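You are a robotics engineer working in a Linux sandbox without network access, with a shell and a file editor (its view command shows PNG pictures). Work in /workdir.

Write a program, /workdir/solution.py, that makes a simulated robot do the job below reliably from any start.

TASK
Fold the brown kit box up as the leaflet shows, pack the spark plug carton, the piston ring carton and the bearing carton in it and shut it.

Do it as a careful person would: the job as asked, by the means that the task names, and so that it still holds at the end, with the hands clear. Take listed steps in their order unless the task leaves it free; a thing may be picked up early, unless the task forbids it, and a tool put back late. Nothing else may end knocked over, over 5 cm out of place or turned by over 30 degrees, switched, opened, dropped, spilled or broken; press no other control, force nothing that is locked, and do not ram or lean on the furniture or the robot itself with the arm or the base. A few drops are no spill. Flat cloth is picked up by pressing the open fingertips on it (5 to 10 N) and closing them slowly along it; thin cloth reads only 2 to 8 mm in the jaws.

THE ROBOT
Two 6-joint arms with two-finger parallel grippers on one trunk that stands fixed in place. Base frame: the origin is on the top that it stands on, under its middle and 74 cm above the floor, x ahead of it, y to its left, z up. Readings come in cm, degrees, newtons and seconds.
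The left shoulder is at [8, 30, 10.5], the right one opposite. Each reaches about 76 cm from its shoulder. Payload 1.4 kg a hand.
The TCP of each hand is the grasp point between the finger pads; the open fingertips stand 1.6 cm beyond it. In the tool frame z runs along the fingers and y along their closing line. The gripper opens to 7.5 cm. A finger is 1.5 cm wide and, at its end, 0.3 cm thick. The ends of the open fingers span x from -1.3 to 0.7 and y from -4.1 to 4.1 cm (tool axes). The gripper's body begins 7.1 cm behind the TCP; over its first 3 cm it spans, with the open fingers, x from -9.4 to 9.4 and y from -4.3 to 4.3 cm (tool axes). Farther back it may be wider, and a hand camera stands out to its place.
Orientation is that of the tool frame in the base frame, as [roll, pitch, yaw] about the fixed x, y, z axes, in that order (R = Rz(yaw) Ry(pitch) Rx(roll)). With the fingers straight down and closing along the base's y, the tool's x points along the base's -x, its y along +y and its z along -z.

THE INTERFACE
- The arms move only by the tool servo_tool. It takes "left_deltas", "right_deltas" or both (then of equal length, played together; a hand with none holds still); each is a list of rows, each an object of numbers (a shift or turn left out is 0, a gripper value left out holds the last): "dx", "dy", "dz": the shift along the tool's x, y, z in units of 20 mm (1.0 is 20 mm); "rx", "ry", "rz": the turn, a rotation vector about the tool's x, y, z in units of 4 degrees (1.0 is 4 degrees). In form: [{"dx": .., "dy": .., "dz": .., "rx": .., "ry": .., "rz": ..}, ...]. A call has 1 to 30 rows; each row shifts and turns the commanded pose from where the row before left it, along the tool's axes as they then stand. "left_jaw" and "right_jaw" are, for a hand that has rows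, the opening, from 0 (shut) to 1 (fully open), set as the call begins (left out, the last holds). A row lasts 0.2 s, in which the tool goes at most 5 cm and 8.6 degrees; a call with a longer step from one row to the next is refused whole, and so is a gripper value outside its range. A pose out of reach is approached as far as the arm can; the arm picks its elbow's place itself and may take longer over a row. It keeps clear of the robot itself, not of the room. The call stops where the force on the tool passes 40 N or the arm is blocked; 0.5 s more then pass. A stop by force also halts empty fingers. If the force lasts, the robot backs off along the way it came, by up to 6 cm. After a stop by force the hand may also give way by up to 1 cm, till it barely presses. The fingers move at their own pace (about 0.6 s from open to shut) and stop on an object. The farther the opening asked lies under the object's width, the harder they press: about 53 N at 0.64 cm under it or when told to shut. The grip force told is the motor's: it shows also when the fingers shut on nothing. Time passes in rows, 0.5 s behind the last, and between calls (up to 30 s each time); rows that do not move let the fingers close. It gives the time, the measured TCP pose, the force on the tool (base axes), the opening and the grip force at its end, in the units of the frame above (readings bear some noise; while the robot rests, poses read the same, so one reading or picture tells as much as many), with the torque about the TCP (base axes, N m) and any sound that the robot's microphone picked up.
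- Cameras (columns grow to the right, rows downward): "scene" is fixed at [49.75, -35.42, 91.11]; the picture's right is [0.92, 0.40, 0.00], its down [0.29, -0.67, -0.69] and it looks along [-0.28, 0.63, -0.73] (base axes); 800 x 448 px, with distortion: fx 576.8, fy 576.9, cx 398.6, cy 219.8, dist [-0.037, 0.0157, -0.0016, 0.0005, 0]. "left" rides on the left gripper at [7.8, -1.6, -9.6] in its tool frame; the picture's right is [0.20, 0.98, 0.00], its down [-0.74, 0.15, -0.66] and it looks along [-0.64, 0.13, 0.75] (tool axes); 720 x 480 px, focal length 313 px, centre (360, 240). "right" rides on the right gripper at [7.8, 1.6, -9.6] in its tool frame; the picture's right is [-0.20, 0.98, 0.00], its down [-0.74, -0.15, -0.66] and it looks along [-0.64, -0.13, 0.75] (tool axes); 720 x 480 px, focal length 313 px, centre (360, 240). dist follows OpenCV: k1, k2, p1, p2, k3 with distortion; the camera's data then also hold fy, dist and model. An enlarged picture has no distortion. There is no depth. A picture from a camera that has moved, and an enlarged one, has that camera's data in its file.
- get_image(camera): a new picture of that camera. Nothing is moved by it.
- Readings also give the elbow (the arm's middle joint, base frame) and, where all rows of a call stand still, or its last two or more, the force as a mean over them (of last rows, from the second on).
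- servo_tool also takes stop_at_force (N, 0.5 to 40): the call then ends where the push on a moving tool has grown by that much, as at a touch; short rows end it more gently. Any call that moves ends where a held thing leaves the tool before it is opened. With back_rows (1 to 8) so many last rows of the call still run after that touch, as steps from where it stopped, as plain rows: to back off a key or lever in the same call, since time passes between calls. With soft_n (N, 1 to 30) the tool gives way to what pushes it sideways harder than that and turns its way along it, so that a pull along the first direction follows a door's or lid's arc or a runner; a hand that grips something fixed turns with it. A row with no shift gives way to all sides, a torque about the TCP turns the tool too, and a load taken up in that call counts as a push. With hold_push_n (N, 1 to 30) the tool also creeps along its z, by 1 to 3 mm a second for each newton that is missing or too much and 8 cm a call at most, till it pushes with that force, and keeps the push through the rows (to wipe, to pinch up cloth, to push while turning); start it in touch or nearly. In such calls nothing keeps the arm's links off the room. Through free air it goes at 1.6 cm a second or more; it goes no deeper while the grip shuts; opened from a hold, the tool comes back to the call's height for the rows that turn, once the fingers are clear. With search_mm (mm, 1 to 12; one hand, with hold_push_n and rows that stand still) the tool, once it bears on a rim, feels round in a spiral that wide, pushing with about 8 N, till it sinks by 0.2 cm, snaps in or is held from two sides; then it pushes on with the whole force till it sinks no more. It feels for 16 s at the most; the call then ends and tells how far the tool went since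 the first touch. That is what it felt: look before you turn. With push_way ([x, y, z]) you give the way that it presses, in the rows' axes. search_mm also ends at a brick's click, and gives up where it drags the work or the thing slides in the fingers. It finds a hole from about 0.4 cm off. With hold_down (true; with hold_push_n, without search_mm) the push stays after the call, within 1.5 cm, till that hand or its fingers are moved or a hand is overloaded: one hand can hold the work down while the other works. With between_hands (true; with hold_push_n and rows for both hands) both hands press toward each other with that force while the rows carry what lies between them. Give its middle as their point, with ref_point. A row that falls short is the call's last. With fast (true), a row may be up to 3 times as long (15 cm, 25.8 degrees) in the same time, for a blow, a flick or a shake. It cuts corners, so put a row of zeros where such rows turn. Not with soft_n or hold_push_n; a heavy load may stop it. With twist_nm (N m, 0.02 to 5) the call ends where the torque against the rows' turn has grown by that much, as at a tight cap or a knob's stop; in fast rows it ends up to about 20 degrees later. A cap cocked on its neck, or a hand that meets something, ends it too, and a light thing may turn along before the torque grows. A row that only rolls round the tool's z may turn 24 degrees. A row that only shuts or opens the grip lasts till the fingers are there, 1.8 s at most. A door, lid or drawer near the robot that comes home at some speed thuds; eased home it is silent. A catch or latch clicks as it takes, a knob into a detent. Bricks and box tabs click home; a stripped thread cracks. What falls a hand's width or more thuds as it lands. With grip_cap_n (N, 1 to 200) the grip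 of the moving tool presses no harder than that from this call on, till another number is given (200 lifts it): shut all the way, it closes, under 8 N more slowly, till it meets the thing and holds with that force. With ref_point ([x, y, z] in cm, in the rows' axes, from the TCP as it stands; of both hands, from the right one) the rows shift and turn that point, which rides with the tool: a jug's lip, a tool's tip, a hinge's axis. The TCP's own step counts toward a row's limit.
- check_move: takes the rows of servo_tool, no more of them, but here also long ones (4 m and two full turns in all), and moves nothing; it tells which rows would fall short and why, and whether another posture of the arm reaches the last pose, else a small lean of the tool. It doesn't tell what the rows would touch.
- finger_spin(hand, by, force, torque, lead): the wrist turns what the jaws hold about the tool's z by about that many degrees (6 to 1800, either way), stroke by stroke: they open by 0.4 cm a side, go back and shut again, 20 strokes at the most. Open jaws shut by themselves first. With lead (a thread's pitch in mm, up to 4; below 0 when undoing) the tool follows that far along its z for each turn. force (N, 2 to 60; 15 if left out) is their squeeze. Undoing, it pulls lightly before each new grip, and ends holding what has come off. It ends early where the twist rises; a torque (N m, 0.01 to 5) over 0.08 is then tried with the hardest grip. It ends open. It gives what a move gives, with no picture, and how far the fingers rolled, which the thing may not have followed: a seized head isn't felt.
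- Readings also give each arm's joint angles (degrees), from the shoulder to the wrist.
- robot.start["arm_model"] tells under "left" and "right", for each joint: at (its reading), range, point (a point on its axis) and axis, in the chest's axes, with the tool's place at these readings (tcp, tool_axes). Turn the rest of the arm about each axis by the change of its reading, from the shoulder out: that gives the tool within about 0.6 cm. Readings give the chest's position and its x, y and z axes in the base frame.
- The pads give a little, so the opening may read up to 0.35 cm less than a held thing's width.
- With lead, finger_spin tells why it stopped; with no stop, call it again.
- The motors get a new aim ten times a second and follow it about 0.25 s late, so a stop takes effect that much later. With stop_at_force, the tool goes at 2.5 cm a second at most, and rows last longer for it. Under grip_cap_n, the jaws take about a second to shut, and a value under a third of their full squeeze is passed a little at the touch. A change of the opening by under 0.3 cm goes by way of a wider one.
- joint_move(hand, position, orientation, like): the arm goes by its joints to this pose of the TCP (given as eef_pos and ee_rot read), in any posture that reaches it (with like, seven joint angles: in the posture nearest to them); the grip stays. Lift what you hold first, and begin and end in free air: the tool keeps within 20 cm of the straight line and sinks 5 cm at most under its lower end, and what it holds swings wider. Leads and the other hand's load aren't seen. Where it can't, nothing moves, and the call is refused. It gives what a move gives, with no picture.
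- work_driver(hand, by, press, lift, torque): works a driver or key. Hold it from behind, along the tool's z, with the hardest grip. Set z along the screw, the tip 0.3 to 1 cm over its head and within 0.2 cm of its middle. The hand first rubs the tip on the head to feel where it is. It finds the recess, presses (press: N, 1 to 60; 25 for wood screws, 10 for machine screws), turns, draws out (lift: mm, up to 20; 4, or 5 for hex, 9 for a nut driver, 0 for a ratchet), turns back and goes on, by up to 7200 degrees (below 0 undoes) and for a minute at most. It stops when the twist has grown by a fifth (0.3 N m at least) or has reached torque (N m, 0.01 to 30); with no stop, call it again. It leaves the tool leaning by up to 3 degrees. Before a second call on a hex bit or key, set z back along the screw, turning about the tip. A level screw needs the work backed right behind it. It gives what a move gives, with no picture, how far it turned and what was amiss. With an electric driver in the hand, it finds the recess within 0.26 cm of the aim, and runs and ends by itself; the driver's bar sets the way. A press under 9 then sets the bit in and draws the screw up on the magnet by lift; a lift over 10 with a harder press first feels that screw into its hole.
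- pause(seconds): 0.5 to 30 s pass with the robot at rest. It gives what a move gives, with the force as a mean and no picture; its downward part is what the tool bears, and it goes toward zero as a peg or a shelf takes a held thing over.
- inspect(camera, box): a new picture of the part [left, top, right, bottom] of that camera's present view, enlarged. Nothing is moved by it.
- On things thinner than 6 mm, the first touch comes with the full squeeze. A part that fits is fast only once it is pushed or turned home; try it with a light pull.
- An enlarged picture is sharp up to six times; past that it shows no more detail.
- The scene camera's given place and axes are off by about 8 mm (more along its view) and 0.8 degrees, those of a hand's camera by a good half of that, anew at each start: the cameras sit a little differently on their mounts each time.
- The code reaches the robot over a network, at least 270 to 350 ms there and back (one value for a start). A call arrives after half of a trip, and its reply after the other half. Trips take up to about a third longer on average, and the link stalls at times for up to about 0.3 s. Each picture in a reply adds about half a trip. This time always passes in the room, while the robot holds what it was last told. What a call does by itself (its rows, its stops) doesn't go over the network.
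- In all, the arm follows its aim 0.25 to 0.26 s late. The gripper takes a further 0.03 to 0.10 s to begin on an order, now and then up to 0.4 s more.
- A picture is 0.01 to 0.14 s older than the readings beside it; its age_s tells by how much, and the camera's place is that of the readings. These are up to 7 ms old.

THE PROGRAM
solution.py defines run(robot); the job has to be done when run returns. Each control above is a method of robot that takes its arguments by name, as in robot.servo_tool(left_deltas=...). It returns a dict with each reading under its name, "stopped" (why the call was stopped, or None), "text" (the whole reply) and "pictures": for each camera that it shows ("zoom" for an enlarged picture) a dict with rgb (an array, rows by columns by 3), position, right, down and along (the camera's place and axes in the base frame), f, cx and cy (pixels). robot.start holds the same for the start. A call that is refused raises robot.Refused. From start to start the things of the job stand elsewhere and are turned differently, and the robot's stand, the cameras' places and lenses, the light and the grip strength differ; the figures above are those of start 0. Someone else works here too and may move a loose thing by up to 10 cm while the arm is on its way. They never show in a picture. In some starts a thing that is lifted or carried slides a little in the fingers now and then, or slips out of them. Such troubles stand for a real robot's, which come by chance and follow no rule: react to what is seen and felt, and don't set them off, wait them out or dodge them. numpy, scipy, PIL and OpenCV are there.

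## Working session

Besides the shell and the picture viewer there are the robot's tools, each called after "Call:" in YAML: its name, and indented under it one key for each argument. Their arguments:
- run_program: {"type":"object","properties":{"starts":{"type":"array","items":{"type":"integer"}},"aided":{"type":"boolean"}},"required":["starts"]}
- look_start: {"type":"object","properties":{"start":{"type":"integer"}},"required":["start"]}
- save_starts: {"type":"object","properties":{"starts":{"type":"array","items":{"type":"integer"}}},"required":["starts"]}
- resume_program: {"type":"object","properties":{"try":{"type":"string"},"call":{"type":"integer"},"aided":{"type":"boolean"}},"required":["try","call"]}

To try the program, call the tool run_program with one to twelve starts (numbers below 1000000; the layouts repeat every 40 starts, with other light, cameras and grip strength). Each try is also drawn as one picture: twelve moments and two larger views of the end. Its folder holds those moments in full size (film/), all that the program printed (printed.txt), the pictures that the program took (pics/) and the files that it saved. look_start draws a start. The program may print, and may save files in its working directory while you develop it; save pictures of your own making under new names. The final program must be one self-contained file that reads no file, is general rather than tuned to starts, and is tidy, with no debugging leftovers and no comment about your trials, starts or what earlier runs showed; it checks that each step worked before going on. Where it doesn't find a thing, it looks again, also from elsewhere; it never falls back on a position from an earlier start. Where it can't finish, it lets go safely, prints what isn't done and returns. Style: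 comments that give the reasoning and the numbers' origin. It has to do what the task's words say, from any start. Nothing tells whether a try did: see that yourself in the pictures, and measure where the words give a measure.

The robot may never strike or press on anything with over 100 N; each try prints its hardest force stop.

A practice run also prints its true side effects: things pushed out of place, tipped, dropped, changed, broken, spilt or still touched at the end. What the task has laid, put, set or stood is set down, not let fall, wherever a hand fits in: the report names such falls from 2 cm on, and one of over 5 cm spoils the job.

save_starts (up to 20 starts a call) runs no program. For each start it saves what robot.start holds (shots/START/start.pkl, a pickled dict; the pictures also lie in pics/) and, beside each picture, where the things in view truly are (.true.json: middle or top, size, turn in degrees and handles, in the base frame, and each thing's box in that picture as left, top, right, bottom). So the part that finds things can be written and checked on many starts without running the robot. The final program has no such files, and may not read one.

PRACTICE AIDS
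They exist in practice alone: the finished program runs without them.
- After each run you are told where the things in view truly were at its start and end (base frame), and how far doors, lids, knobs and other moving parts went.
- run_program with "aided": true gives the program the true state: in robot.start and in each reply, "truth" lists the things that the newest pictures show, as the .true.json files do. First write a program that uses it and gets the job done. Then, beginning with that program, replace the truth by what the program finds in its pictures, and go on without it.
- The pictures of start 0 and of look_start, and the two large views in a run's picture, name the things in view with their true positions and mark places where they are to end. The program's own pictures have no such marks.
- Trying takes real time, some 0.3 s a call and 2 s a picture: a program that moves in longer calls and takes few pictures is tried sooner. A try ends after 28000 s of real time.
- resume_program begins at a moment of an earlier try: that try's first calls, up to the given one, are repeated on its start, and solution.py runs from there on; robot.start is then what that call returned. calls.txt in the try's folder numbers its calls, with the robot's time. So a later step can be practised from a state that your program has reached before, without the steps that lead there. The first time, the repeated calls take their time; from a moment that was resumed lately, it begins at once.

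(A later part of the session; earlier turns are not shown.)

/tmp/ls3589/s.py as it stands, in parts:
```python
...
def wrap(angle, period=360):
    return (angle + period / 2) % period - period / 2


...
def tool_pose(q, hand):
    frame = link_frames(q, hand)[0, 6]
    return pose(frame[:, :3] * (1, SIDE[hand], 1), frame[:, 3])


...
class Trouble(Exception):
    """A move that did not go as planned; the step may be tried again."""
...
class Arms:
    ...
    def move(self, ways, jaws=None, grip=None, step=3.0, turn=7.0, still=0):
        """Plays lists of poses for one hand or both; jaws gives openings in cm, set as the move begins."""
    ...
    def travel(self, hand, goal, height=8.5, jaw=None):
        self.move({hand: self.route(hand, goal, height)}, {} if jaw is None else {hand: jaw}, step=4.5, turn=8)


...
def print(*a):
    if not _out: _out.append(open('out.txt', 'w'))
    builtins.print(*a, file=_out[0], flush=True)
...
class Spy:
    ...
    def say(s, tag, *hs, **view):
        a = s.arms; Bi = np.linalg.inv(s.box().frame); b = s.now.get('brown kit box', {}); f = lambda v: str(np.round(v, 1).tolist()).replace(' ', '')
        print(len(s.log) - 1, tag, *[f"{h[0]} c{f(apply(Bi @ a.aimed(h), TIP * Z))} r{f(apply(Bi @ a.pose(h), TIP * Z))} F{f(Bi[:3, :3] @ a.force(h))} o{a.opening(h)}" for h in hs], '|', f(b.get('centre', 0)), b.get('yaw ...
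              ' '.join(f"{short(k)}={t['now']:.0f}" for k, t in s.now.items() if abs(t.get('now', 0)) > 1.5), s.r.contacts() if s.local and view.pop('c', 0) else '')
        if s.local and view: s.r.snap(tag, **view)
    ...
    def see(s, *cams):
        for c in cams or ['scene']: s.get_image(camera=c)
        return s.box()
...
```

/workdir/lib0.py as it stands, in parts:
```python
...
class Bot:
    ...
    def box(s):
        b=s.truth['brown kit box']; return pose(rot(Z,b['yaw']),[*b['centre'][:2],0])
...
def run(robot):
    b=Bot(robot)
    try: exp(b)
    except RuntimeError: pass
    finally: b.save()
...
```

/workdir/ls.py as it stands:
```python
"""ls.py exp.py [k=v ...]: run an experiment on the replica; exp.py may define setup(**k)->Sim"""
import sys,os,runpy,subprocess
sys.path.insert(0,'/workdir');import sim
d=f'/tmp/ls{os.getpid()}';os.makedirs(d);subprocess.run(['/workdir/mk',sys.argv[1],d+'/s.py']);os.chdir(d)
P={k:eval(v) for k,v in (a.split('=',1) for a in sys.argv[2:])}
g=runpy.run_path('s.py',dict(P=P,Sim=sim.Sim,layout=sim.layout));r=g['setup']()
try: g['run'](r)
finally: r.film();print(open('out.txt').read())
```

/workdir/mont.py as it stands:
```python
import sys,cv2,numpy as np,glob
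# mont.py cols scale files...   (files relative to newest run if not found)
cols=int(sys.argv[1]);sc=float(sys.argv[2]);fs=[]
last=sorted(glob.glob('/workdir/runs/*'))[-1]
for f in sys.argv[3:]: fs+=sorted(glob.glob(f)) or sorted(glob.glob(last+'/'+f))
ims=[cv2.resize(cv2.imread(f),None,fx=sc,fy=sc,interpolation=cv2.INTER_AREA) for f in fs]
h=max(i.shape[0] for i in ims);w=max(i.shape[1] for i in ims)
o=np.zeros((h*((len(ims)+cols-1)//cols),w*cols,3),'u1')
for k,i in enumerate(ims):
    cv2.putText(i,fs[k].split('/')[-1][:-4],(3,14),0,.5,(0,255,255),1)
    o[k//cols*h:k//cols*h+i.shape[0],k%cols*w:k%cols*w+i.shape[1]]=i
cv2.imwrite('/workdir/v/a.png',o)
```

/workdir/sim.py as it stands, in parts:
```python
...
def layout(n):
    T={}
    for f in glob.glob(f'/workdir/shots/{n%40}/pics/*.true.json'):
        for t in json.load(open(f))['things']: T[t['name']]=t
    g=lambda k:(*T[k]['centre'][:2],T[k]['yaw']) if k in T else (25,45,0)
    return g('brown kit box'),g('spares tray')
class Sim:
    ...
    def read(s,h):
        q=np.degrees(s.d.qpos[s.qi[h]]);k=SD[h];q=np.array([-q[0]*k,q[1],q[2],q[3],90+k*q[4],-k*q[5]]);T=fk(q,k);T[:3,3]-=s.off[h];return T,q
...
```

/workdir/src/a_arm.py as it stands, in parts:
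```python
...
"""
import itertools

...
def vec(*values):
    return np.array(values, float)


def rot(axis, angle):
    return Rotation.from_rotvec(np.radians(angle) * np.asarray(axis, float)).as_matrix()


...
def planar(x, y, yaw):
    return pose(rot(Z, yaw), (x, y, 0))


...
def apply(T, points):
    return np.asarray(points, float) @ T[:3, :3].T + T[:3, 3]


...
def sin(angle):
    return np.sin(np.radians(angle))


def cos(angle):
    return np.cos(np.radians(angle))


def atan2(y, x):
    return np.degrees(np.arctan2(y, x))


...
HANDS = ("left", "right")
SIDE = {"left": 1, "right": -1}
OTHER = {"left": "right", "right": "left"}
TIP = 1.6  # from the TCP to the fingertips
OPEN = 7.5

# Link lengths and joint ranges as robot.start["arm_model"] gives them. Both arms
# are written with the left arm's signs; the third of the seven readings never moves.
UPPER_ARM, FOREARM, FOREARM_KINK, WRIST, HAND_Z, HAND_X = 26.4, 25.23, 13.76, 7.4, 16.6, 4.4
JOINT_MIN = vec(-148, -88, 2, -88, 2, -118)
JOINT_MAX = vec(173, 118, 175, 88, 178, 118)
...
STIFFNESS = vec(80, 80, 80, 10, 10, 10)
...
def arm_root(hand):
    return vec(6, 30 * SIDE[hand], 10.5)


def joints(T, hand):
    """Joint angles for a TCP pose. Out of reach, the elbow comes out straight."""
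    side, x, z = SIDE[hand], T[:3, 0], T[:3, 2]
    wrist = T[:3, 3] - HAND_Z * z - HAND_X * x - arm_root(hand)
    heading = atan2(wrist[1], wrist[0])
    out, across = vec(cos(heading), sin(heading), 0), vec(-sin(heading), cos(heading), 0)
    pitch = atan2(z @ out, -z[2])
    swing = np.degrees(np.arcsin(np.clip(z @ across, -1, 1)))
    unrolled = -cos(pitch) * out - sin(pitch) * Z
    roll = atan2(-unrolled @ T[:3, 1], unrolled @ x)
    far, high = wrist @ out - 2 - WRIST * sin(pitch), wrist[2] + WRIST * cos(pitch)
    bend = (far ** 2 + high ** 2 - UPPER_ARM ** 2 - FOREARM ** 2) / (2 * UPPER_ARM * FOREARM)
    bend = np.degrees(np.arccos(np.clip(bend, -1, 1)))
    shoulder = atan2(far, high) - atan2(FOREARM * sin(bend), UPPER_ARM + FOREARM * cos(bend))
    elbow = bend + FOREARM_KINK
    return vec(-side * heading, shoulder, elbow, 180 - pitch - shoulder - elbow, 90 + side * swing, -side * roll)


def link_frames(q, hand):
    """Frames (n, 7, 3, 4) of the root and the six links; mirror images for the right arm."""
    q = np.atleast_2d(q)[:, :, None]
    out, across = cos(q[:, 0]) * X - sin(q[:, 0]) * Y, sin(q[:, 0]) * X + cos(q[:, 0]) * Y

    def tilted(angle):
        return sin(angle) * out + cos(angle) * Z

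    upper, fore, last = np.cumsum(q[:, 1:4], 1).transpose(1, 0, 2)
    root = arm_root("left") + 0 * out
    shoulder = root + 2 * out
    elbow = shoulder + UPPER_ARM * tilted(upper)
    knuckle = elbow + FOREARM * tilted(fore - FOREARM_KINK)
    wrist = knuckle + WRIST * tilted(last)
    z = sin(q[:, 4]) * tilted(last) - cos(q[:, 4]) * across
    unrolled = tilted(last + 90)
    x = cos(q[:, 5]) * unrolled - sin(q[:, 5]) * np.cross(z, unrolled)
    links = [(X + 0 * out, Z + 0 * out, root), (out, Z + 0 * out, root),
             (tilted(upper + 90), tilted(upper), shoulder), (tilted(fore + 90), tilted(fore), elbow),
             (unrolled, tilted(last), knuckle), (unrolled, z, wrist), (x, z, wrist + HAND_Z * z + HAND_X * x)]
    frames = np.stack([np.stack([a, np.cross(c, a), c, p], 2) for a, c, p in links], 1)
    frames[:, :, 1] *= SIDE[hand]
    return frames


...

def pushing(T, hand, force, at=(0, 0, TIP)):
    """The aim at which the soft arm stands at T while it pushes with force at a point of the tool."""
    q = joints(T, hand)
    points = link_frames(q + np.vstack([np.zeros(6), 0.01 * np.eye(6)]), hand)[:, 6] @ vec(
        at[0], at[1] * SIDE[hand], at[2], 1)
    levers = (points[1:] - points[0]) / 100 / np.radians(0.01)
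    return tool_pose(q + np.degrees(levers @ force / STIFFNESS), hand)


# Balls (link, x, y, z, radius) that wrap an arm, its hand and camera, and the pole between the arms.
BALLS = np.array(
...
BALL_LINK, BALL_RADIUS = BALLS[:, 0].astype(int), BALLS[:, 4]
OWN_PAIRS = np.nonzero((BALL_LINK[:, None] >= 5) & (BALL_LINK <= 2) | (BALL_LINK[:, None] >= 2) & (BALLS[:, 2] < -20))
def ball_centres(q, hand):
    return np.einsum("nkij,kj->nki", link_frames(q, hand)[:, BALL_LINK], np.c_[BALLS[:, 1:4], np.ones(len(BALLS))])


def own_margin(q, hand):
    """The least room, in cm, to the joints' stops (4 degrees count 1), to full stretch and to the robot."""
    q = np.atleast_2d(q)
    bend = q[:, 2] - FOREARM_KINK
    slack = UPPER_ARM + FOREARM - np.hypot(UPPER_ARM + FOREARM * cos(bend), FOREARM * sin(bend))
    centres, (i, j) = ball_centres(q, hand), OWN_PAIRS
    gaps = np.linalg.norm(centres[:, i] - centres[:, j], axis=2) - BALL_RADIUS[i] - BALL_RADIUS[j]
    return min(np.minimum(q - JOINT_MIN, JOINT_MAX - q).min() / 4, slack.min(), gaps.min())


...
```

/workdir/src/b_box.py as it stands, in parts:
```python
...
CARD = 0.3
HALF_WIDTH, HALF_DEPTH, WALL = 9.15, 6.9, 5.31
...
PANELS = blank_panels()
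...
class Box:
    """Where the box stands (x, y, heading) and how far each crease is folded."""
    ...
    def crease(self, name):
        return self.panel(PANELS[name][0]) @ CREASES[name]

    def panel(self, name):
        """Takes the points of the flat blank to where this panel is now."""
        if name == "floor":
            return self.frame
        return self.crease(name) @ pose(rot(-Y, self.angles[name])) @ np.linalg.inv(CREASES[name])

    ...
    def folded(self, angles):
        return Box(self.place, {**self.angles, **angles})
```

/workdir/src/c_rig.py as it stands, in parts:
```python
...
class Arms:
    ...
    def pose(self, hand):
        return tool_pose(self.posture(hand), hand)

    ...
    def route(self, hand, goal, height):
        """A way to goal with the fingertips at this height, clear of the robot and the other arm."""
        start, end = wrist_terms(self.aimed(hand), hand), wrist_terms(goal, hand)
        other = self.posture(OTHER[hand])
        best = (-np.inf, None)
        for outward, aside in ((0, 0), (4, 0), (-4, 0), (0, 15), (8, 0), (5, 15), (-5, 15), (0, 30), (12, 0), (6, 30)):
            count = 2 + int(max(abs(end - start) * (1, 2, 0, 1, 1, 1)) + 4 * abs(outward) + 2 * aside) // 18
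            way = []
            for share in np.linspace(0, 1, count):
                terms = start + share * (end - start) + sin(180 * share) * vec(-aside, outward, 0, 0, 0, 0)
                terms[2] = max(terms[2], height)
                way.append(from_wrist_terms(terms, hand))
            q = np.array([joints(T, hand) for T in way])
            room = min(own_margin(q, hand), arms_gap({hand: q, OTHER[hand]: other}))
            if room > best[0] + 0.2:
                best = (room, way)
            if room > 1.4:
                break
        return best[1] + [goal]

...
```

```bash
cd /workdir; python3 - <<'EOF'
import re
s=open('src/a_arm.py').read()
a=s.index('def joints(');b=s.index('def link_frames')
s=s[:a]+'''def joints(T, hand):
    """Joint angles for a TCP pose, or for many. Out of reach, the elbow comes out straight."""
    T = np.asarray(T)
    wrist = T[..., :3, :] @ vec(-HAND_X, 0, -HAND_Z, 1) - arm_root(hand)
    heading = atan2(wrist[..., 1], wrist[..., 0])
    # The parts of the tool's three axes that point away from the root, across that and up.
    ahead, aside, up = np.moveaxis(T[..., :3, :3], (-2, -1), (0, 1))
    out, across = cos(heading) * ahead + sin(heading) * aside, cos(heading) * aside - sin(heading) * ahead
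    pitch = atan2(out[2], -up[2])
    swing = atan2(across[2], np.hypot(out[2], up[2]))
    unrolled = -cos(pitch) * out - sin(pitch) * up
    roll = atan2(unrolled[1], unrolled[0])
    far, high = np.hypot(wrist[..., 0], wrist[..., 1]) - 2 - WRIST * sin(pitch), wrist[..., 2] + WRIST * cos(pitch)
    bend = (far ** 2 + high ** 2 - UPPER_ARM ** 2 - FOREARM ** 2) / (2 * UPPER_ARM * FOREARM)
    bend = np.degrees(np.arccos(np.clip(bend, -1, 1)))
    shoulder = atan2(far, high) - atan2(FOREARM * sin(bend), UPPER_ARM + FOREARM * cos(bend))
    elbow, side = bend + FOREARM_KINK, SIDE[hand]
    return np.stack([-side * heading, shoulder, elbow, 180 - pitch - shoulder - elbow, 90 + side * swing, side * roll], -1)


'''+s[b:]
a=s.index('def pushing(');b=s.index('# Balls (link')
s=s[:a]+'''def give(q, hand, force, point):
    """How far the aim must lie beyond the postures q for the soft joints to push with force at a point of the tool."""
    point = np.c_[np.atleast_2d(point) * (1, SIDE[hand], 1), np.ones(len(q))]
    places = [np.einsum("nij,nj->ni", link_frames(q + nudge, hand)[:, 6], point) for nudge in (0, *0.01 * np.eye(6))]
    torques = np.stack([((place - places[0]) / 100 / np.radians(0.01) * force).sum(1) for place in places[1:]], 1)
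    return np.degrees(torques / STIFFNESS)


'''+s[b:]
a=s.index('def own_margin(')
s=s[:a]+'''def own_room(q, hand):
    """For each posture the least room, in cm, to the joints' stops (4 degrees count 1), to full stretch,
    to the robot itself and to what stands round the work."""
    q = np.atleast_2d(q)
    bend = q[:, 2] - FOREARM_KINK
    slack = UPPER_ARM + FOREARM - np.hypot(UPPER_ARM + FOREARM * cos(bend), FOREARM * sin(bend))
    room = np.minimum(np.minimum(q - JOINT_MIN, JOINT_MAX - q).min(1) / 4, slack)
    fit = room > 0
    centres, (i, j) = ball_centres(q[fit], hand), OWN_PAIRS
    own = np.linalg.norm(centres[:, i] - centres[:, j], axis=2) - BALL_RADIUS[i] - BALL_RADIUS[j]
    beyond = FAR_LIMIT + 2 + 0.5 * centres[..., 2] - centres[..., 0] - BALL_RADIUS
    room[fit] = np.minimum(room[fit], np.c_[own, beyond].min(1))
    return room


def arms_gap(q):
    """The gap between the two arms; q gives each one posture, or one for every moment."""
    moving = BALL_LINK > 1
    left, right = (ball_centres(q[hand], hand)[:, moving] for hand in HANDS)
    radius = BALL_RADIUS[moving]
    return (np.linalg.norm(left[:, :, None] - right[:, None], axis=3) - radius[:, None] - radius).min((1, 2))
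'''
s=s.replace("OPEN = 7.5\n","OPEN = 7.5\n# The work keeps to this side of x = 43: farther out the bench ends, or the leaflet leans back.\nFAR_LIMIT = 43\n")
open('src/a_arm.py','w').write(s)
s=open('src/c_rig.py').read()
s=s.replace("room = min(own_margin(q, hand), arms_gap({hand: q, OTHER[hand]: other}))","room = min(*own_room(q, hand), *arms_gap({hand: q, OTHER[hand]: other}))")
open('src/c_rig.py','w').write(s)
s=open('src/b_box.py').read()
s+='''
    def corners(self, names=PANELS):
        return np.vstack([apply(self.panel(name), np.insert(PANELS[name][3], 2, CARD / 2, 1)) for name in names])
'''
open('src/b_box.py','w').write(s)
EOF
cat > src/e_fold.py <<'EOF'


# ---------------------------------------------------------------- hand movements at the box

DOWN = np.diag([-1.0, 1, -1])
Aim = namedtuple("Aim", "pose force point")
Step = namedtuple("Step", "hand aims jaw grip step still", defaults=(None, None, 2.0, 0))


class Hold:
    """A hand in a frame: fingers down, closing along its x, the camera toward one end of its y (flip),
    tipped toward -y by tilt. A lean is toward +x."""

    def __init__(self, frame, flip, tilt=0):
        self.frame, self.flip, self.tilt = frame, flip, tilt

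    def at(self, x, y, z, lean=0, finger=0, push=(0, 0, 0)):
        """Puts the point of the tips' line that lies finger cm from its middle at (x, y, z)."""
        axes = rot(Y, lean) @ rot(X, self.tilt) @ rot(Z, -90 * self.flip) @ DOWN
        # The tips are 1.2 cm wide, and a tipped hand leads with a corner.
        point = vec(-0.6 * self.flip * np.sign(self.tilt), finger * self.flip, TIP)
        return Aim(self.frame @ pose(axes, vec(x, y, z) - axes @ point), self.frame[:3, :3] @ push, point)

    def along(self, angle, radius, y=0, **rest):
        """The fingers along a panel that is folded by angle, their tips radius from its crease."""
        return self.at(radius * cos(angle), y, radius * sin(angle), 90 - angle, **rest)


def postures(aims, frames, hand):
    """Joint aims (frames, aims, 6) for aims that are given in each of these frames."""
    poses, forces, points = map(np.array, zip(*aims))
    frames = np.array(frames)
    q = joints(frames[:, None] @ poses, hand)
    loaded = forces.any(1)
    if loaded.any():
        forces = np.einsum("fij,aj->fai", frames[:, :3, :3], forces[loaded])
        q[:, loaded] += give(q[:, loaded].reshape(-1, 6), hand, forces.reshape(-1, 3),
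                             np.tile(points[loaded], (len(frames), 1))).reshape(len(frames), -1, 6)
    return q


def script_room(script, frames):
    """The least room that the arms have in a list of steps, for each frame it could be played in."""
    frames, room, held = np.array(frames), np.full(len(frames), 9.0), {}
    for hand, aims, *_ in script:
        fit = room > 0
        if not aims or not fit.any():
            continue
        aims = aims[:-1:3] + aims[-1:]
        q = {hand: postures(aims, frames[fit], hand).reshape(-1, 6)}
        gaps = own_room(q[hand], hand)
        if OTHER[hand] in held:
            q[OTHER[hand]] = postures(held[OTHER[hand]], frames[fit], OTHER[hand])[:, 0].repeat(len(aims), 0)
            gaps = np.minimum(gaps, arms_gap(q))
        room[fit], held[hand] = np.minimum(room[fit], gaps.reshape(fit.sum(), -1).min(1)), aims[-1:]
    return room


def pinch_up(box, name, hand, flip, tilt, y=0):
    hold, press = Hold(box.crease(name), flip, tilt), 28
    x = -1.5
    width = WALL * cos(box.angles[name]) - x - 0.2

    def pressed(opening):
        return hold.at(x, y, 0.05, 3, -opening / 2, -press * Z)._replace(point=vec(0, -0.2 * opening * flip, TIP))

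    return [Step(hand, [hold.at(x, y, 3.5, 3, -OPEN / 2)], jaw=OPEN),
            Step(hand, [hold.at(x, y, 0.2, 3, -OPEN / 2), pressed(OPEN)], step=1, still=1),
            Step(hand, [pressed(width)], jaw=0, grip=15, still=6),
            Step(hand, [hold.at(x, y, 0.05, -lean, -width / 2, -press * Z) for lean in range(0, 41, 8)], step=1),
            Step(hand, [hold.at(x, y, 0.2, -30, -OPEN / 2)], jaw=OPEN, still=1),
            Step(hand, [hold.at(x, y, 4, -15, -OPEN / 2)])]


def scoop_over(box, name, hand, flip, tilt, y=0, width=WALL, top=146, lean=36):
    hold, opening = Hold(box.crease(name), flip, tilt), 3.0
    edge, high = width * cos(box.angles[name]), width * sin(box.angles[name])
    depth = min(2.8, high / cos(lean))
    x, z = edge - depth * sin(lean) - 0.5, high - depth * cos(lean) - 0.1
    radius = width - 2.7
    return [Step(hand, [hold.at(edge + 1.2, y, 4, lean, opening / 2)], jaw=opening),
            Step(hand, [hold.at(edge + 1.2, y, z, lean, opening / 2), hold.at(x, y, z, lean, opening / 2)], step=1.5),
            Step(hand, [hold.at(x - 0.5, y, z + 0.5, lean)], jaw=0, grip=35, step=0.4, still=3),
            Step(hand, [hold.along(a, radius, y) for a in np.linspace(90 - lean, top, 10)], still=1),
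            Step(hand, [hold.along(a, radius + 0.5, y) for a in np.linspace(top, 82, 6)]),
            Step(hand, [], jaw=opening, still=1),
            Step(hand, [hold.along(85, width + 2.5, y)])]


def pin_down(hand, flip, y, tilt, press=20):
    hold = Hold(np.eye(4), flip, tilt)
    return [Step(hand, [hold.at(0, y, 8)], jaw=0.5),
            Step(hand, [hold.at(0, y, 0.4), hold.at(0, y, 0.1, push=-press * Z)], step=1.5)]


def wipe_ear(box, name, hand, flip, tilt, top=160):
    s, e = np.sign(PANELS[name][1])
    side = box.angles[PANELS[name][0]]
    hold, opening, radius, low = Hold(np.eye(4), flip, -e * tilt), 6.5, 4.3, 2.6

    def at(angle, z=low, force=0):
        x = HALF_WIDTH + low * cos(side) / 2 - radius * sin(angle) + 0.8 * max(cos(angle), 0)
        return hold.at(s * x, e * (7.7 + radius * cos(angle)), z, s * (90 - side) / 2, -s * opening / 2,
                       force * vec(-s * cos(angle), -e * sin(angle), 0))

    return [Step(hand, [at(-15, 8)], jaw=opening),
            Step(hand, [at(-15)] + [at(a, force=1 + a / 100) for a in np.linspace(0, top, 11)], step=1.5),
            Step(hand, [at(120), at(90), at(60), at(60, 8.5)])]
EOF
sed -i 's/^import itertools/import itertools\nfrom collections import namedtuple/' src/a_arm.py
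cat > st.py <<'EOF'
import subprocess,sys,time
exec(subprocess.run('cat src/[a-e]_*.py',shell=True,capture_output=True,text=True).stdout)
xs=np.arange(16,33,2);ys=np.arange(-12,41,4);yaws=np.arange(-180,180,15)
def free(b,F):
    c=b.corners();w=np.einsum('fij,nj->fni',F[:,:3,:3],c)+F[:,None,:3,3];ok=(w[...,0].max(1)<43)&(w[...,1].min(1)>-23)&(w[...,1].max(1)<62)&(w[...,0].min(1)>-8)
    up=c[:,2]>.6
    if up.any():
        for p,r in(((0,0),7),((6,30),8),((6,-30),8)): ok&=np.linalg.norm(w[:,up,:2]-p,axis=2).min(1)>r
    return ok
def show(name,b,scripts):
    t=time.time();Pl=np.array(list(itertools.product(ys,yaws,xs)));F=np.array([planar(x,y,w) for y,w,x in Pl]);ok=free(b,F)&free(b.folded({'left side':76,'right side':76}),F);r=np.full(len(F),-9.)
    r[ok]=np.max([script_room(s,F[ok]) for s in scripts],0).clip(-8,9);r=r.reshape(len(ys),len(yaws),-1).max(2)
    print(name,'%.1fs'%(time.time()-t),'\n    -180  -90   0     90')
    for y,l in zip(ys,r):
        if l.max()>1: print('%3d'%y,''.join(' ' if v==-9 else '.' if v<1 else str(int(v)) for v in l))
pr=itertools.product
if __name__=='__main__':
    b=Box((0,0,0))
    for n in('left side','right side'):
        show(n,b,[pinch_up(b,n,h,f,t/2,y)+scoop_over(b.folded({n:15}),n,h,f,t,y) for h,f,t,y in pr(HANDS,(1,-1),(0,-20,20),(-3,3))])
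    b=b.folded({'left side':76,'right side':76})
    for e,n,h in((-1,'front','right'),(1,'back','left')):
        show(n,b,[pin_down(OTHER[h],f,-13*e,20*e)+wipe_ear(b,f'left {n} ear',h,e,30)+wipe_ear(b,f'right {n} ear',h,e,30) for f in(1,-1)])
EOF
python3 st.py
```

```text
left side 0.9s 
    -180  -90   0     90
  4            .....  . .5  
  8 .22        ...... . .42.
 12 .122     ........ . .23.
 16 . .1      .......   ..3.
 20 .  .      ...  1.    ...
 24 .          ..   1     ..
 32 ..          .     1    .
 40 ...                 11  
right side 0.8s 
    -180  -90   0     90
 -4             .  5. .     
  0            1.114  .     
  4            ..125  . ..  
  8 ...        ..2256 . ....
 12 ....     .3..1234 . ....
 16 . ..      2....13   ....
 28 .          ...    1    .
 36 ..                  1   
 40 ...                 12  
front 0.2s 
    -180  -90   0     90
  8 ...        .1.... . ....
back 0.2s 
    -180  -90   0     90
  0            ..1..  .     
```

```bash
cd /workdir; python3 - <<'EOF'
s=open('st.py').read()
s=s.replace("pr=itertools.product",'''pr=itertools.product
def why(script,place):
    held={};o=[]
    for n,(h,aims,*_) in enumerate(script):
        if not aims: continue
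        q=postures(aims,[planar(*place)],h)[0];c=ball_centres(q,h);i,j=OWN_PAIRS;own=np.linalg.norm(c[:,i]-c[:,j],axis=2)-BALL_RADIUS[i]-BALL_RADIUS[j]
        jm=np.minimum(q-JOINT_MIN,JOINT_MAX-q)/4;a,k=np.unravel_index(jm.argmin(),jm.shape);o.append((jm.min(),f's{n}.{a} q{k+1}={q[a,k]:.0f}'))
        a,k=np.unravel_index(own.argmin(),own.shape);o.append((own.min(),f's{n}.{a} own{BALLS[i[k],:4].astype(int)}{BALLS[j[k],:4].astype(int)}'))
        by=FAR_LIMIT+2+.5*c[...,2]-c[...,0]-BALL_RADIUS;a,k=np.unravel_index(by.argmin(),by.shape);o.append((by.min(),f's{n}.{a} far{c[a,k].round()}'))
        o.append(((q[:,2].min()-14)**2/510,f's{n} stretch'))
        if OTHER[h] in held: o.append((arms_gap({h:q,OTHER[h]:held[OTHER[h]]}).min(),f's{n} gap'))
        held[h]=q[-1]
    print(place,'; '.join('%.1f %s'%v for v in sorted(o)[:4]))''')
open('st.py','w').write(s)
EOF
python3 - <<'EOF'
from st import *
b=Box((0,0,0)).folded({'left side':76,'right side':76})
s=pin_down('left',1,13,-20)+wipe_ear(b,'left front ear','right',-1,30)+wipe_ear(b,'right front ear','right',-1,30)
for p in((28,0,0),(28,4,0),(28,8,0),(28,0,15),(28,4,15)): why(s,p)
EOF
```

```text
(28, 0, 0) -2.2 s3.0 own[  6   8  -2 -11][ 1  1  0 -1]; -0.5 s2.0 own[  6   8  -2 -11][ 1  1  0 -1]; -0.0 s6.0 far[ 47. -13.   9.]; 2.7 s5.0 far[ 47. -13.  15.]
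(28, 4, 0) -0.0 s6.0 far[47. -9.  9.]; 1.0 s3.0 own[  6   8  -2 -11][ 1  1  0 -1]; 2.2 s2.0 own[  6   8  -2 -11][ 1  1  0 -1]; 2.7 s5.0 far[47. -9. 15.]
(28, 8, 0) -0.0 s6.0 far[47. -5.  9.]; 2.7 s5.0 far[47. -5. 15.]; 3.1 s3.0 own[ 6 -2 -4 -5][  0  -6 -30  -2]; 4.6 s5.0 q4=70
(28, 0, 15) -3.1 s6.0 far[55. -9. 20.]; -0.6 s5.0 q4=90; -0.4 s5.0 far[55. -9. 25.]; 1.6 s5 stretch
(28, 4, 15) -2.7 s6.0 far[55. -4. 20.]; -1.7 s5.0 q4=95; -0.0 s5.0 far[55. -4. 26.]; 0.4 s5 stretch
```

```bash
cd /workdir; python3 mont.py 2 0.9 shots/14/pics/000_scene.png shots/35/pics/000_scene.png shots/21/pics/000_scene.png shots/8/pics/000_scene.png
```

```text
(no output)
```

View /workdir/v/a.png

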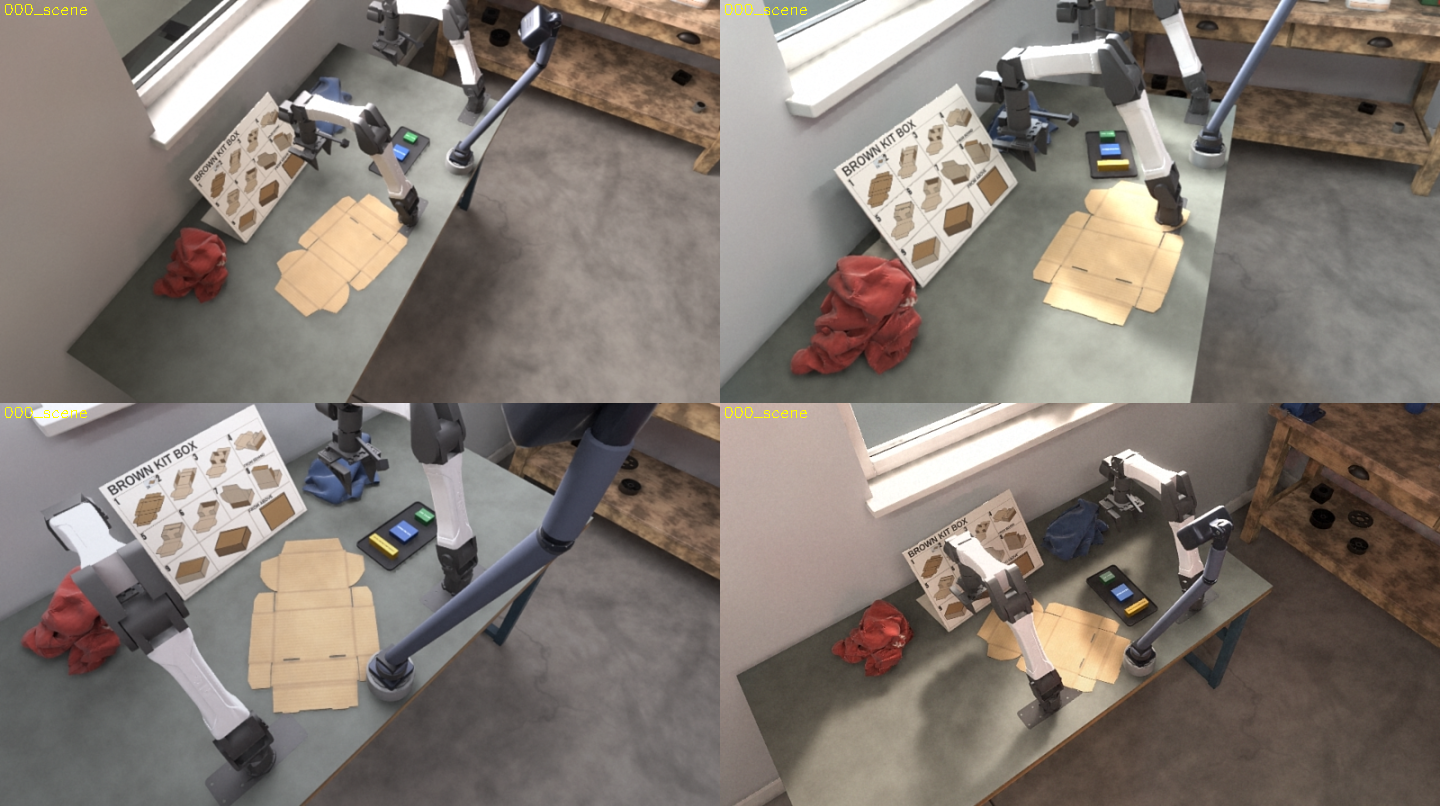

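```bash
cd /workdir; python3 - <<'EOF'
import pickle,numpy as np
np.set_printoptions(precision=1,suppress=True)
for n,o,B,T,R in((21,(0,403),[(188,607),(307,519)],[(99,485),(252,405)],[(118,660),(345,504)]),(35,(720,0),[(919,289),(1018,183)],[(834,169),(958,85)],[(921,325),(905,370)]),(14,(0,0),[(245,242)],[(190,180)],[(226,280)]),(8,(720,403),[(950,632),(1043,567)],[(902,554),(1011,491)],[(895,672),(1075,558)])):
    c=pickle.load(open(f'shots/{n}/start.pkl','rb'))['pictures']['scene'];p=np.array(c['position'])
    def ray(u): u=(np.array(u)-o)/.9;return np.array(c['along'])+(u[0]-c['cx'])/c['f']*np.array(c['right'])+(u[1]-c['cy'])/c['f']*np.array(c['down'])
    g=lambda u:p-ray(u)*p[2]/ray(u)[2]
    print(n,[(g(b),p+ray(t)*(g(b)[1]-p[1])/ray(t)[1]) for b,t in zip(B,T)],[g(r) for r in R])
EOF
```

```text
21 [(array([46.8, 20.9,  0. ]), array([69.2, 20.9, 23.4])), (array([ 50.5, -19.3,   0. ]), array([ 67.8, -19.3,  26.6]))] [array([44.8, 39.5,  0. ]), array([ 47.7, -31.4,   0. ])]
35 [(array([51. , 68.1,  0. ]), array([63. , 68.1, 27.9])), (array([45.7, 25.9,  0. ]), array([59.6, 25.9, 26.5]))] [array([45.7, 76.5,  0. ]), array([43.1, 86.5, -0. ])]
14 [(array([49.8, 61. ,  0. ]), array([65.2, 61. , 24.9]))] [array([46.8, 75.6,  0. ])]
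8 [(array([44.5, 41.1,  0. ]), array([69.7, 41.1, 15.9])), (array([48.8,  0.6,  0. ]), array([65.1,  0.6, 24.2]))] [array([41.7, 61.9,  0. ]), array([ 45.1, -11.1,   0. ])]
```

```bash
cd /workdir; sed -i 's/FAR_LIMIT + 2 + 0.5 \* centres/FAR_LIMIT + 3.5 + 0.6 * centres/; s/FAR_LIMIT = 43/FAR_LIMIT = 44/; s/x = 43:/x = 44:/' src/a_arm.py; sed -i 's/FAR_LIMIT+2+.5/FAR_LIMIT+3.5+.6/; s/max(1)<43/max(1)<44/' st.py; python3 st.py
```

```text
left side 1.5s 
    -180  -90   0     90
  0            .........2   
  4            ..........6  
  8 .245       ..........441
 12 .133     ............24.
 16 . 11     .....1.......3.
 20 .  .      ...  111   ...
 24 .          ..   111   ..
 28 .          ...   12   ..
 32 ..          . .   2.   .
 36 ..                211   
 40 ...                221  
right side 1.3s 
    -180  -90   0     90
 -4             .  6....    
  0            2.2472....   
  4            1.2465.....  
  8 ....       1.24672......
 12 ....     .3..134631.....
 16 . ..     .2...13422.....
 20 .  .      ...  122   ...
 24 .          ..   ..2   ..
 28 .          ...   .1   ..
 32 ..          . .   21   .
 36 ..                111   
 40 ...                122  
front 0.3s 
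    -180  -90   0     90
  4            .1.........  
  8 ....       .3...........
 12 ....     ...1...........
 16 . ..     ...1...........
back 0.3s 
    -180  -90   0     90
 -4             1  .....    
  0            ..1.......   
```

```bash
cd /workdir; cat > x/lib.py <<'EOF'
P=globals().get('P',{})
pr=itertools.product
def play(s,a,script,frame,tag=None,view={},travel=True,height=8.5):
    seen=set() if travel else set(HANDS)
    for n,(h,aims,jaw,grip,step,still) in enumerate(script):
        Ts=[tool_pose(q,h) for q in postures(aims,[frame],h)[0]] if aims else []
        if h not in seen: seen.add(h);a.travel(h,Ts[0],height,jaw=jaw);continue
        a.move({h:Ts},{} if jaw is None else {h:jaw},grip,step,still=still)
        if tag: s.say(f'{tag}{n}',h,**view)
def best(scripts,frame):
    r=[script_room(v,[frame])[0] for v in scripts.values()];i=int(np.argmax(np.minimum(r,3)-.01*np.arange(len(r))));k=list(scripts)[i];print('choice',k,round(r[i],1))
    if r[i]<0: raise Trouble('no room')
    return scripts[k]
def drag(hand,spot,heading,start,goal,z=CARD,press=14,n=8,mu=.35):
    """world frame script"""
    k=Hold(planar(*spot,heading),1);d=vec(*goal)-start;d[2]=wrap(d[2]);F=[planar(*(start+d*t)) for t in np.linspace(0,1,n)];p=np.array([apply(f,(*spot,0)) for f in F]);v=np.gradient(p,axis=0)
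    v/=np.hypot(np.linalg.norm(v,axis=1),np.radians(d[2])/(n-1)*11)[:,None]
    at=lambda f,z,push=0*Z:Aim(f@k.at(0,0,z).pose,push,TIP*Z)
    return [Step(hand,[at(F[0],z+4)],jaw=OPEN),Step(hand,[at(F[0],z+.2),at(F[0],z-.2,-press*Z)]+[at(f,z-.2,press*(mu*u-Z)) for f,u in zip(F,v)],step=2,still=1),Step(hand,[at(F[-1],z-.2,-press*Z),at(F[-1],z),at(F[-1],z+4)])]
def slide(s,a,start,goal,spots=[(0,0)],hands=HANDS,tag='drag',heads=range(0,360,45),**k):
    play(s,a,best({(h,p,w):drag(h,p,w,vec(*start),goal,**k) for h,p,w in pr(hands,spots,heads)},np.eye(4)),np.eye(4),tag)
EOF
cat > x/r1.py <<'EOF'
def setup(): return Sim(*layout(15))
def exp(s,a):
    b=s.see();t=s.truth['spares tray'];t=(*t['centre'][:2],t['yaw'])
    slide(s,a,t,(27,50,t[2]),[(4.5,0),(-4.5,0)],['left'],heads=(90,270),z=.4);s.see();print([(n,t['centre'],t['yaw']) for n,t in s.now.items() if 'carton' in n or 'tray' in n])
    slide(s,a,b.place,b.place+(0,0,-30),hands=['right']);b=s.see();s.say('twist')
    slide(s,a,b.place,b.place+(0,0,-30),[(0,20)],hands=['right']) if 0 else 0
    slide(s,a,b.place,(24,-6,b.place[2]+30),[(11.8,0),(-11.8,0)],heads=(90,270));b=s.see();s.say('side')
    slide(s,a,b.place,b.place+(0,-8,-30),hands=['right']);b=s.see();s.say('both')
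EOF
python3 ls.py x/r1.py | cut -c1-220; ./mk x/r1.py
```

```text
choice ('left', (4.5, 0), 90) 5.7
3 drag1 l c[39.1,-50.0,-2.2] r[36.9,-49.3,0.4] F[-6.5,5.1,15.2] o7.45 | [27.0,-10.2,0.1] 138   
4 drag2 l c[37.7,-48.4,4.4] r[37.4,-48.6,4.5] F[-0.7,2.4,-2.8] o7.5 | [27.0,-10.2,0.1] 138   
[('spares tray', [30.3, 42.0, -0.0], 18), ('spark plug carton', [27.4, 48.7, 1.5], 31), ('piston ring carton', [30.4, 40.7, 1.2], 19), ('bearing carton', [32.9, 32.8, 1.4], 18)]
choice ('right', (0, 0), 0) 6.4
7 drag1 r c[-0.4,0.4,-2.0] r[-0.3,-0.6,0.3] F[0.5,-5.6,15.5] o7.5 | [27.0,-10.2,0.1] 138   
8 drag2 r c[0.0,0.0,4.3] r[-0.0,-0.4,4.5] F[1.3,1.6,-2.5] o7.5 | [27.0,-10.2,0.1] 138   
9 twist | [27.0,-10.2,0.1] 138   
choice ('right', (-11.8, 0), 270) 5.1
11 drag1 r c[-10.4,-1.0,-2.7] r[-11.3,0.3,0.3] F[0.9,8.9,14.5] o7.5 | [25.1,-5.2,0.1] 164   
12 drag2 r c[-10.9,0.2,4.3] r[-11.4,0.1,4.6] F[1.7,2.5,-2.4] o7.5 | [25.1,-5.2,0.1] 164   
13 side | [25.1,-5.2,0.1] 164   
choice ('right', (0, 0), 0) 6.1
15 drag1 r c[-0.4,5.2,-1.6] r[-0.0,1.3,0.3] F[2.2,-8.5,15.4] o7.5 | [26.8,-11.1,0.1] 146   
16 drag2 r c[0.2,2.7,4.3] r[0.3,2.4,4.4] F[0.4,1.0,-3.0] o7.5 | [26.8,-11.1,0.2] 146   
17 both | [26.8,-11.1,0.2] 146   
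clock 33.01999999999439
```

Call:
run_program:
  starts: [15]
  aided: true

```text
start 15: the program ran to its end; ended at 36 s after 17 calls; force stops 0; side effects: kit tray was pushed out of place; picture: runs/026_start15/film.png
truly, at the start (base frame, cm): brown kit box middle [27.0, -10.2, 0.2], turned 138.0 degrees; spark plug carton middle [29.8, 34.4, 1.5], turned 13.0 degrees; brown kit box inside top [26.8, -10.3, 0.3], turned 138.0 degrees; piston ring carton middle [31.6, 26.9, 1.3], turned 13.0 degrees; bearing carton middle [33.6, 18.7, 1.4], turned 13.0 degrees; spares tray middle [31.7, 26.5, 0.5], turned 13.0 degrees; brown kit box left back ear middle [29.3, -25.2, 0.2], turned to 0.0 degrees (shut 90.0, open 0.0); brown kit box left side middle [35.7, -18.2, 0.2], turned to -0.0 degrees (shut 90.0, open 0.0); brown kit box left lid wing middle [22.1, -31.4, 0.2], turned to 0.0 degrees (shut 90.0, open 0.0); brown kit box left front ear middle [42.1, -11.1, 0.2], turned to -0.0 degrees (shut 90.0, open 0.0); brown kit box back wall middle [20.5, -17.3, 0.2], turned to -0.0 degrees (shut 90.0, open 0.0); brown kit box lid middle [14.4, -24.0, 0.2], turned to 0.0 degrees (shut 90.0, open 0.0); brown kit box front wall middle [33.4, -3.1, 0.2], turned to -0.0 degrees (shut 90.0, open 0.0); brown kit box inner wall middle [37.4, 1.3, 0.2], turned to 0.0 degrees (shut 90.0, open 0.0); brown kit box right front ear middle [24.6, 4.7, 0.2], turned to -0.0 degrees (shut 90.0, open 0.0); brown kit box wall top middle [35.4, -0.9, 0.2], turned to -0.0 degrees (shut 90.0, open 0.0)
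truly, at the end (base frame, cm): brown kit box middle [26.2, -11.6, 0.2], turned 148.0 degrees; spark plug carton middle [26.0, 55.6, 1.5], turned 18.0 degrees; brown kit box inside top [26.1, -11.8, 0.3], turned 148.0 degrees; piston ring carton middle [28.4, 48.2, 1.3], turned 18.0 degrees; bearing carton middle [30.9, 40.2, 1.4], turned 18.0 degrees; spares tray middle [28.5, 47.9, 0.5], turned 18.0 degrees; brown kit box back wall middle [21.2, -19.8, 0.2], turned to 0.0 degrees (shut 90.0, open 0.0); brown kit box right side middle [16.2, -5.4, 0.2], turned to 0.3 degrees (shut 90.0, open 0.0); brown kit box left side middle [36.3, -17.9, 0.2], turned to 0.3 degrees (shut 90.0, open 0.0); brown kit box front wall middle [31.3, -3.5, 0.2], turned to 0.0 degrees (shut 90.0, open 0.0); brown kit box right back ear middle [11.2, -13.5, 0.2], turned to 0.2 degrees (shut 90.0, open 0.0); brown kit box left back ear middle [31.2, -25.9, 0.2], turned to 0.4 degrees (shut 90.0, open 0.0); brown kit box wall top middle [32.9, -1.0, 0.2], turned to 0.0 degrees (shut 90.0, open 0.0); brown kit box lid middle [16.4, -27.4, 0.2], turned to -0.0 degrees (shut 90.0, open 0.0); brown kit box right front ear middle [21.2, 2.7, 0.2], turned to 0.0 degrees (shut 90.0, open 0.0); brown kit box left front ear middle [41.3, -9.8, 0.2], turned to 0.2 degrees (shut 90.0, open 0.0)
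truly, parts that move: brown kit box left back ear turns from 90 (shut) to 0 (open) degrees: 0 at the start, 0 to 0.5 on the way, 0.4 at the end; brown kit box left side turns from 90 (shut) to 0 (open) degrees: -0 at the start, -0 to 0.3 on the way, 0.3 at the end; brown kit box left lid wing turns from 90 (shut) to 0 (open) degrees: 0 at the start, 0 to 0.1 on the way, 0.1 at the end; brown kit box left front ear turns from 90 (shut) to 0 (open) degrees: -0 at the start, -0 to 0.2 on the way, 0.2 at the end; brown kit box back wall turns from 90 (shut) to 0 (open) degrees: -0 at the start, -0 to -0 on the way, 0 at the end; brown kit box lid turns from 90 (shut) to 0 (open) degrees: 0 at the start, 0 to 0 on the way, -0 at the end; brown kit box front wall turns from 90 (shut) to 0 (open) degrees: -0 at the start, -0 to 0.1 on the way, 0 at the end; brown kit box inner wall turns from 90 (shut) to 0 (open) degrees: 0 at the start, 0 to 0 on the way, 0 at the end
```

```bash
cd /workdir; ./pr | cut -c1-220
```

```text
choice ('left', (4.5, 0), 90) 5.7
3 drag1 l c[39.1,-50.0,-2.2] r[36.8,-48.0,-0.3] F[-5.5,6.1,12.1] o7.42 | [27.0,-10.2,0.2] 138.0   
4 drag2 l c[37.7,-48.4,4.4] r[37.5,-48.3,4.3] F[-0.9,0.8,-0.8] o7.51 | [27.0,-10.2,0.2] 138.0   
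[('spark plug carton', [26.0, 55.6, 1.5], 18.0), ('piston ring carton', [28.4, 48.2, 1.3], 18.0), ('bearing carton', [30.9, 40.2, 1.4], 18.0), ('spares tray', [28.5, 47.9, 0.5], 18.0)]
choice ('right', (0, 0), 0) 6.4
7 drag1 r c[-0.4,0.4,-2.0] r[0.1,0.2,0.2] F[1.2,-1.5,13.5] o7.51 | [27.0,-10.2,0.2] 138.0   
8 drag2 r c[0.0,0.0,4.3] r[0.2,0.1,4.3] F[-0.4,2.4,-1.2] o7.51 | [27.0,-10.2,0.2] 138.0   
9 twist | [27.0,-10.2,0.2] 138.0   
choice ('right', (-11.8, 0), 270) 5.1
11 drag1 r c[-10.0,-2.2,-2.7] r[-11.2,-0.9,0.1] F[-2.8,6.2,14.3] o7.49 | [25.1,-6.3,0.2] 163.0   
12 drag2 r c[-10.7,-1.0,4.3] r[-10.8,-0.9,4.2] F[0.0,1.6,-0.5] o7.51 | [25.0,-6.3,0.2] 163.0   
13 side | [25.0,-6.3,0.2] 163.0   
choice ('right', (0, 0), 0) 6.0
15 drag1 r c[-0.8,5.5,-1.5] r[-0.6,1.0,0.3] F[2.4,-4.5,14.5] o7.51 | [26.3,-11.6,0.2] 148.0   
16 drag2 r c[-0.4,2.9,4.3] r[-0.2,2.9,4.3] F[-0.1,-0.4,-1.4] o7.51 | [26.2,-11.6,0.2] 148.0   
17 both | [26.2,-11.6,0.2] 148.0   
clock 35.9
```

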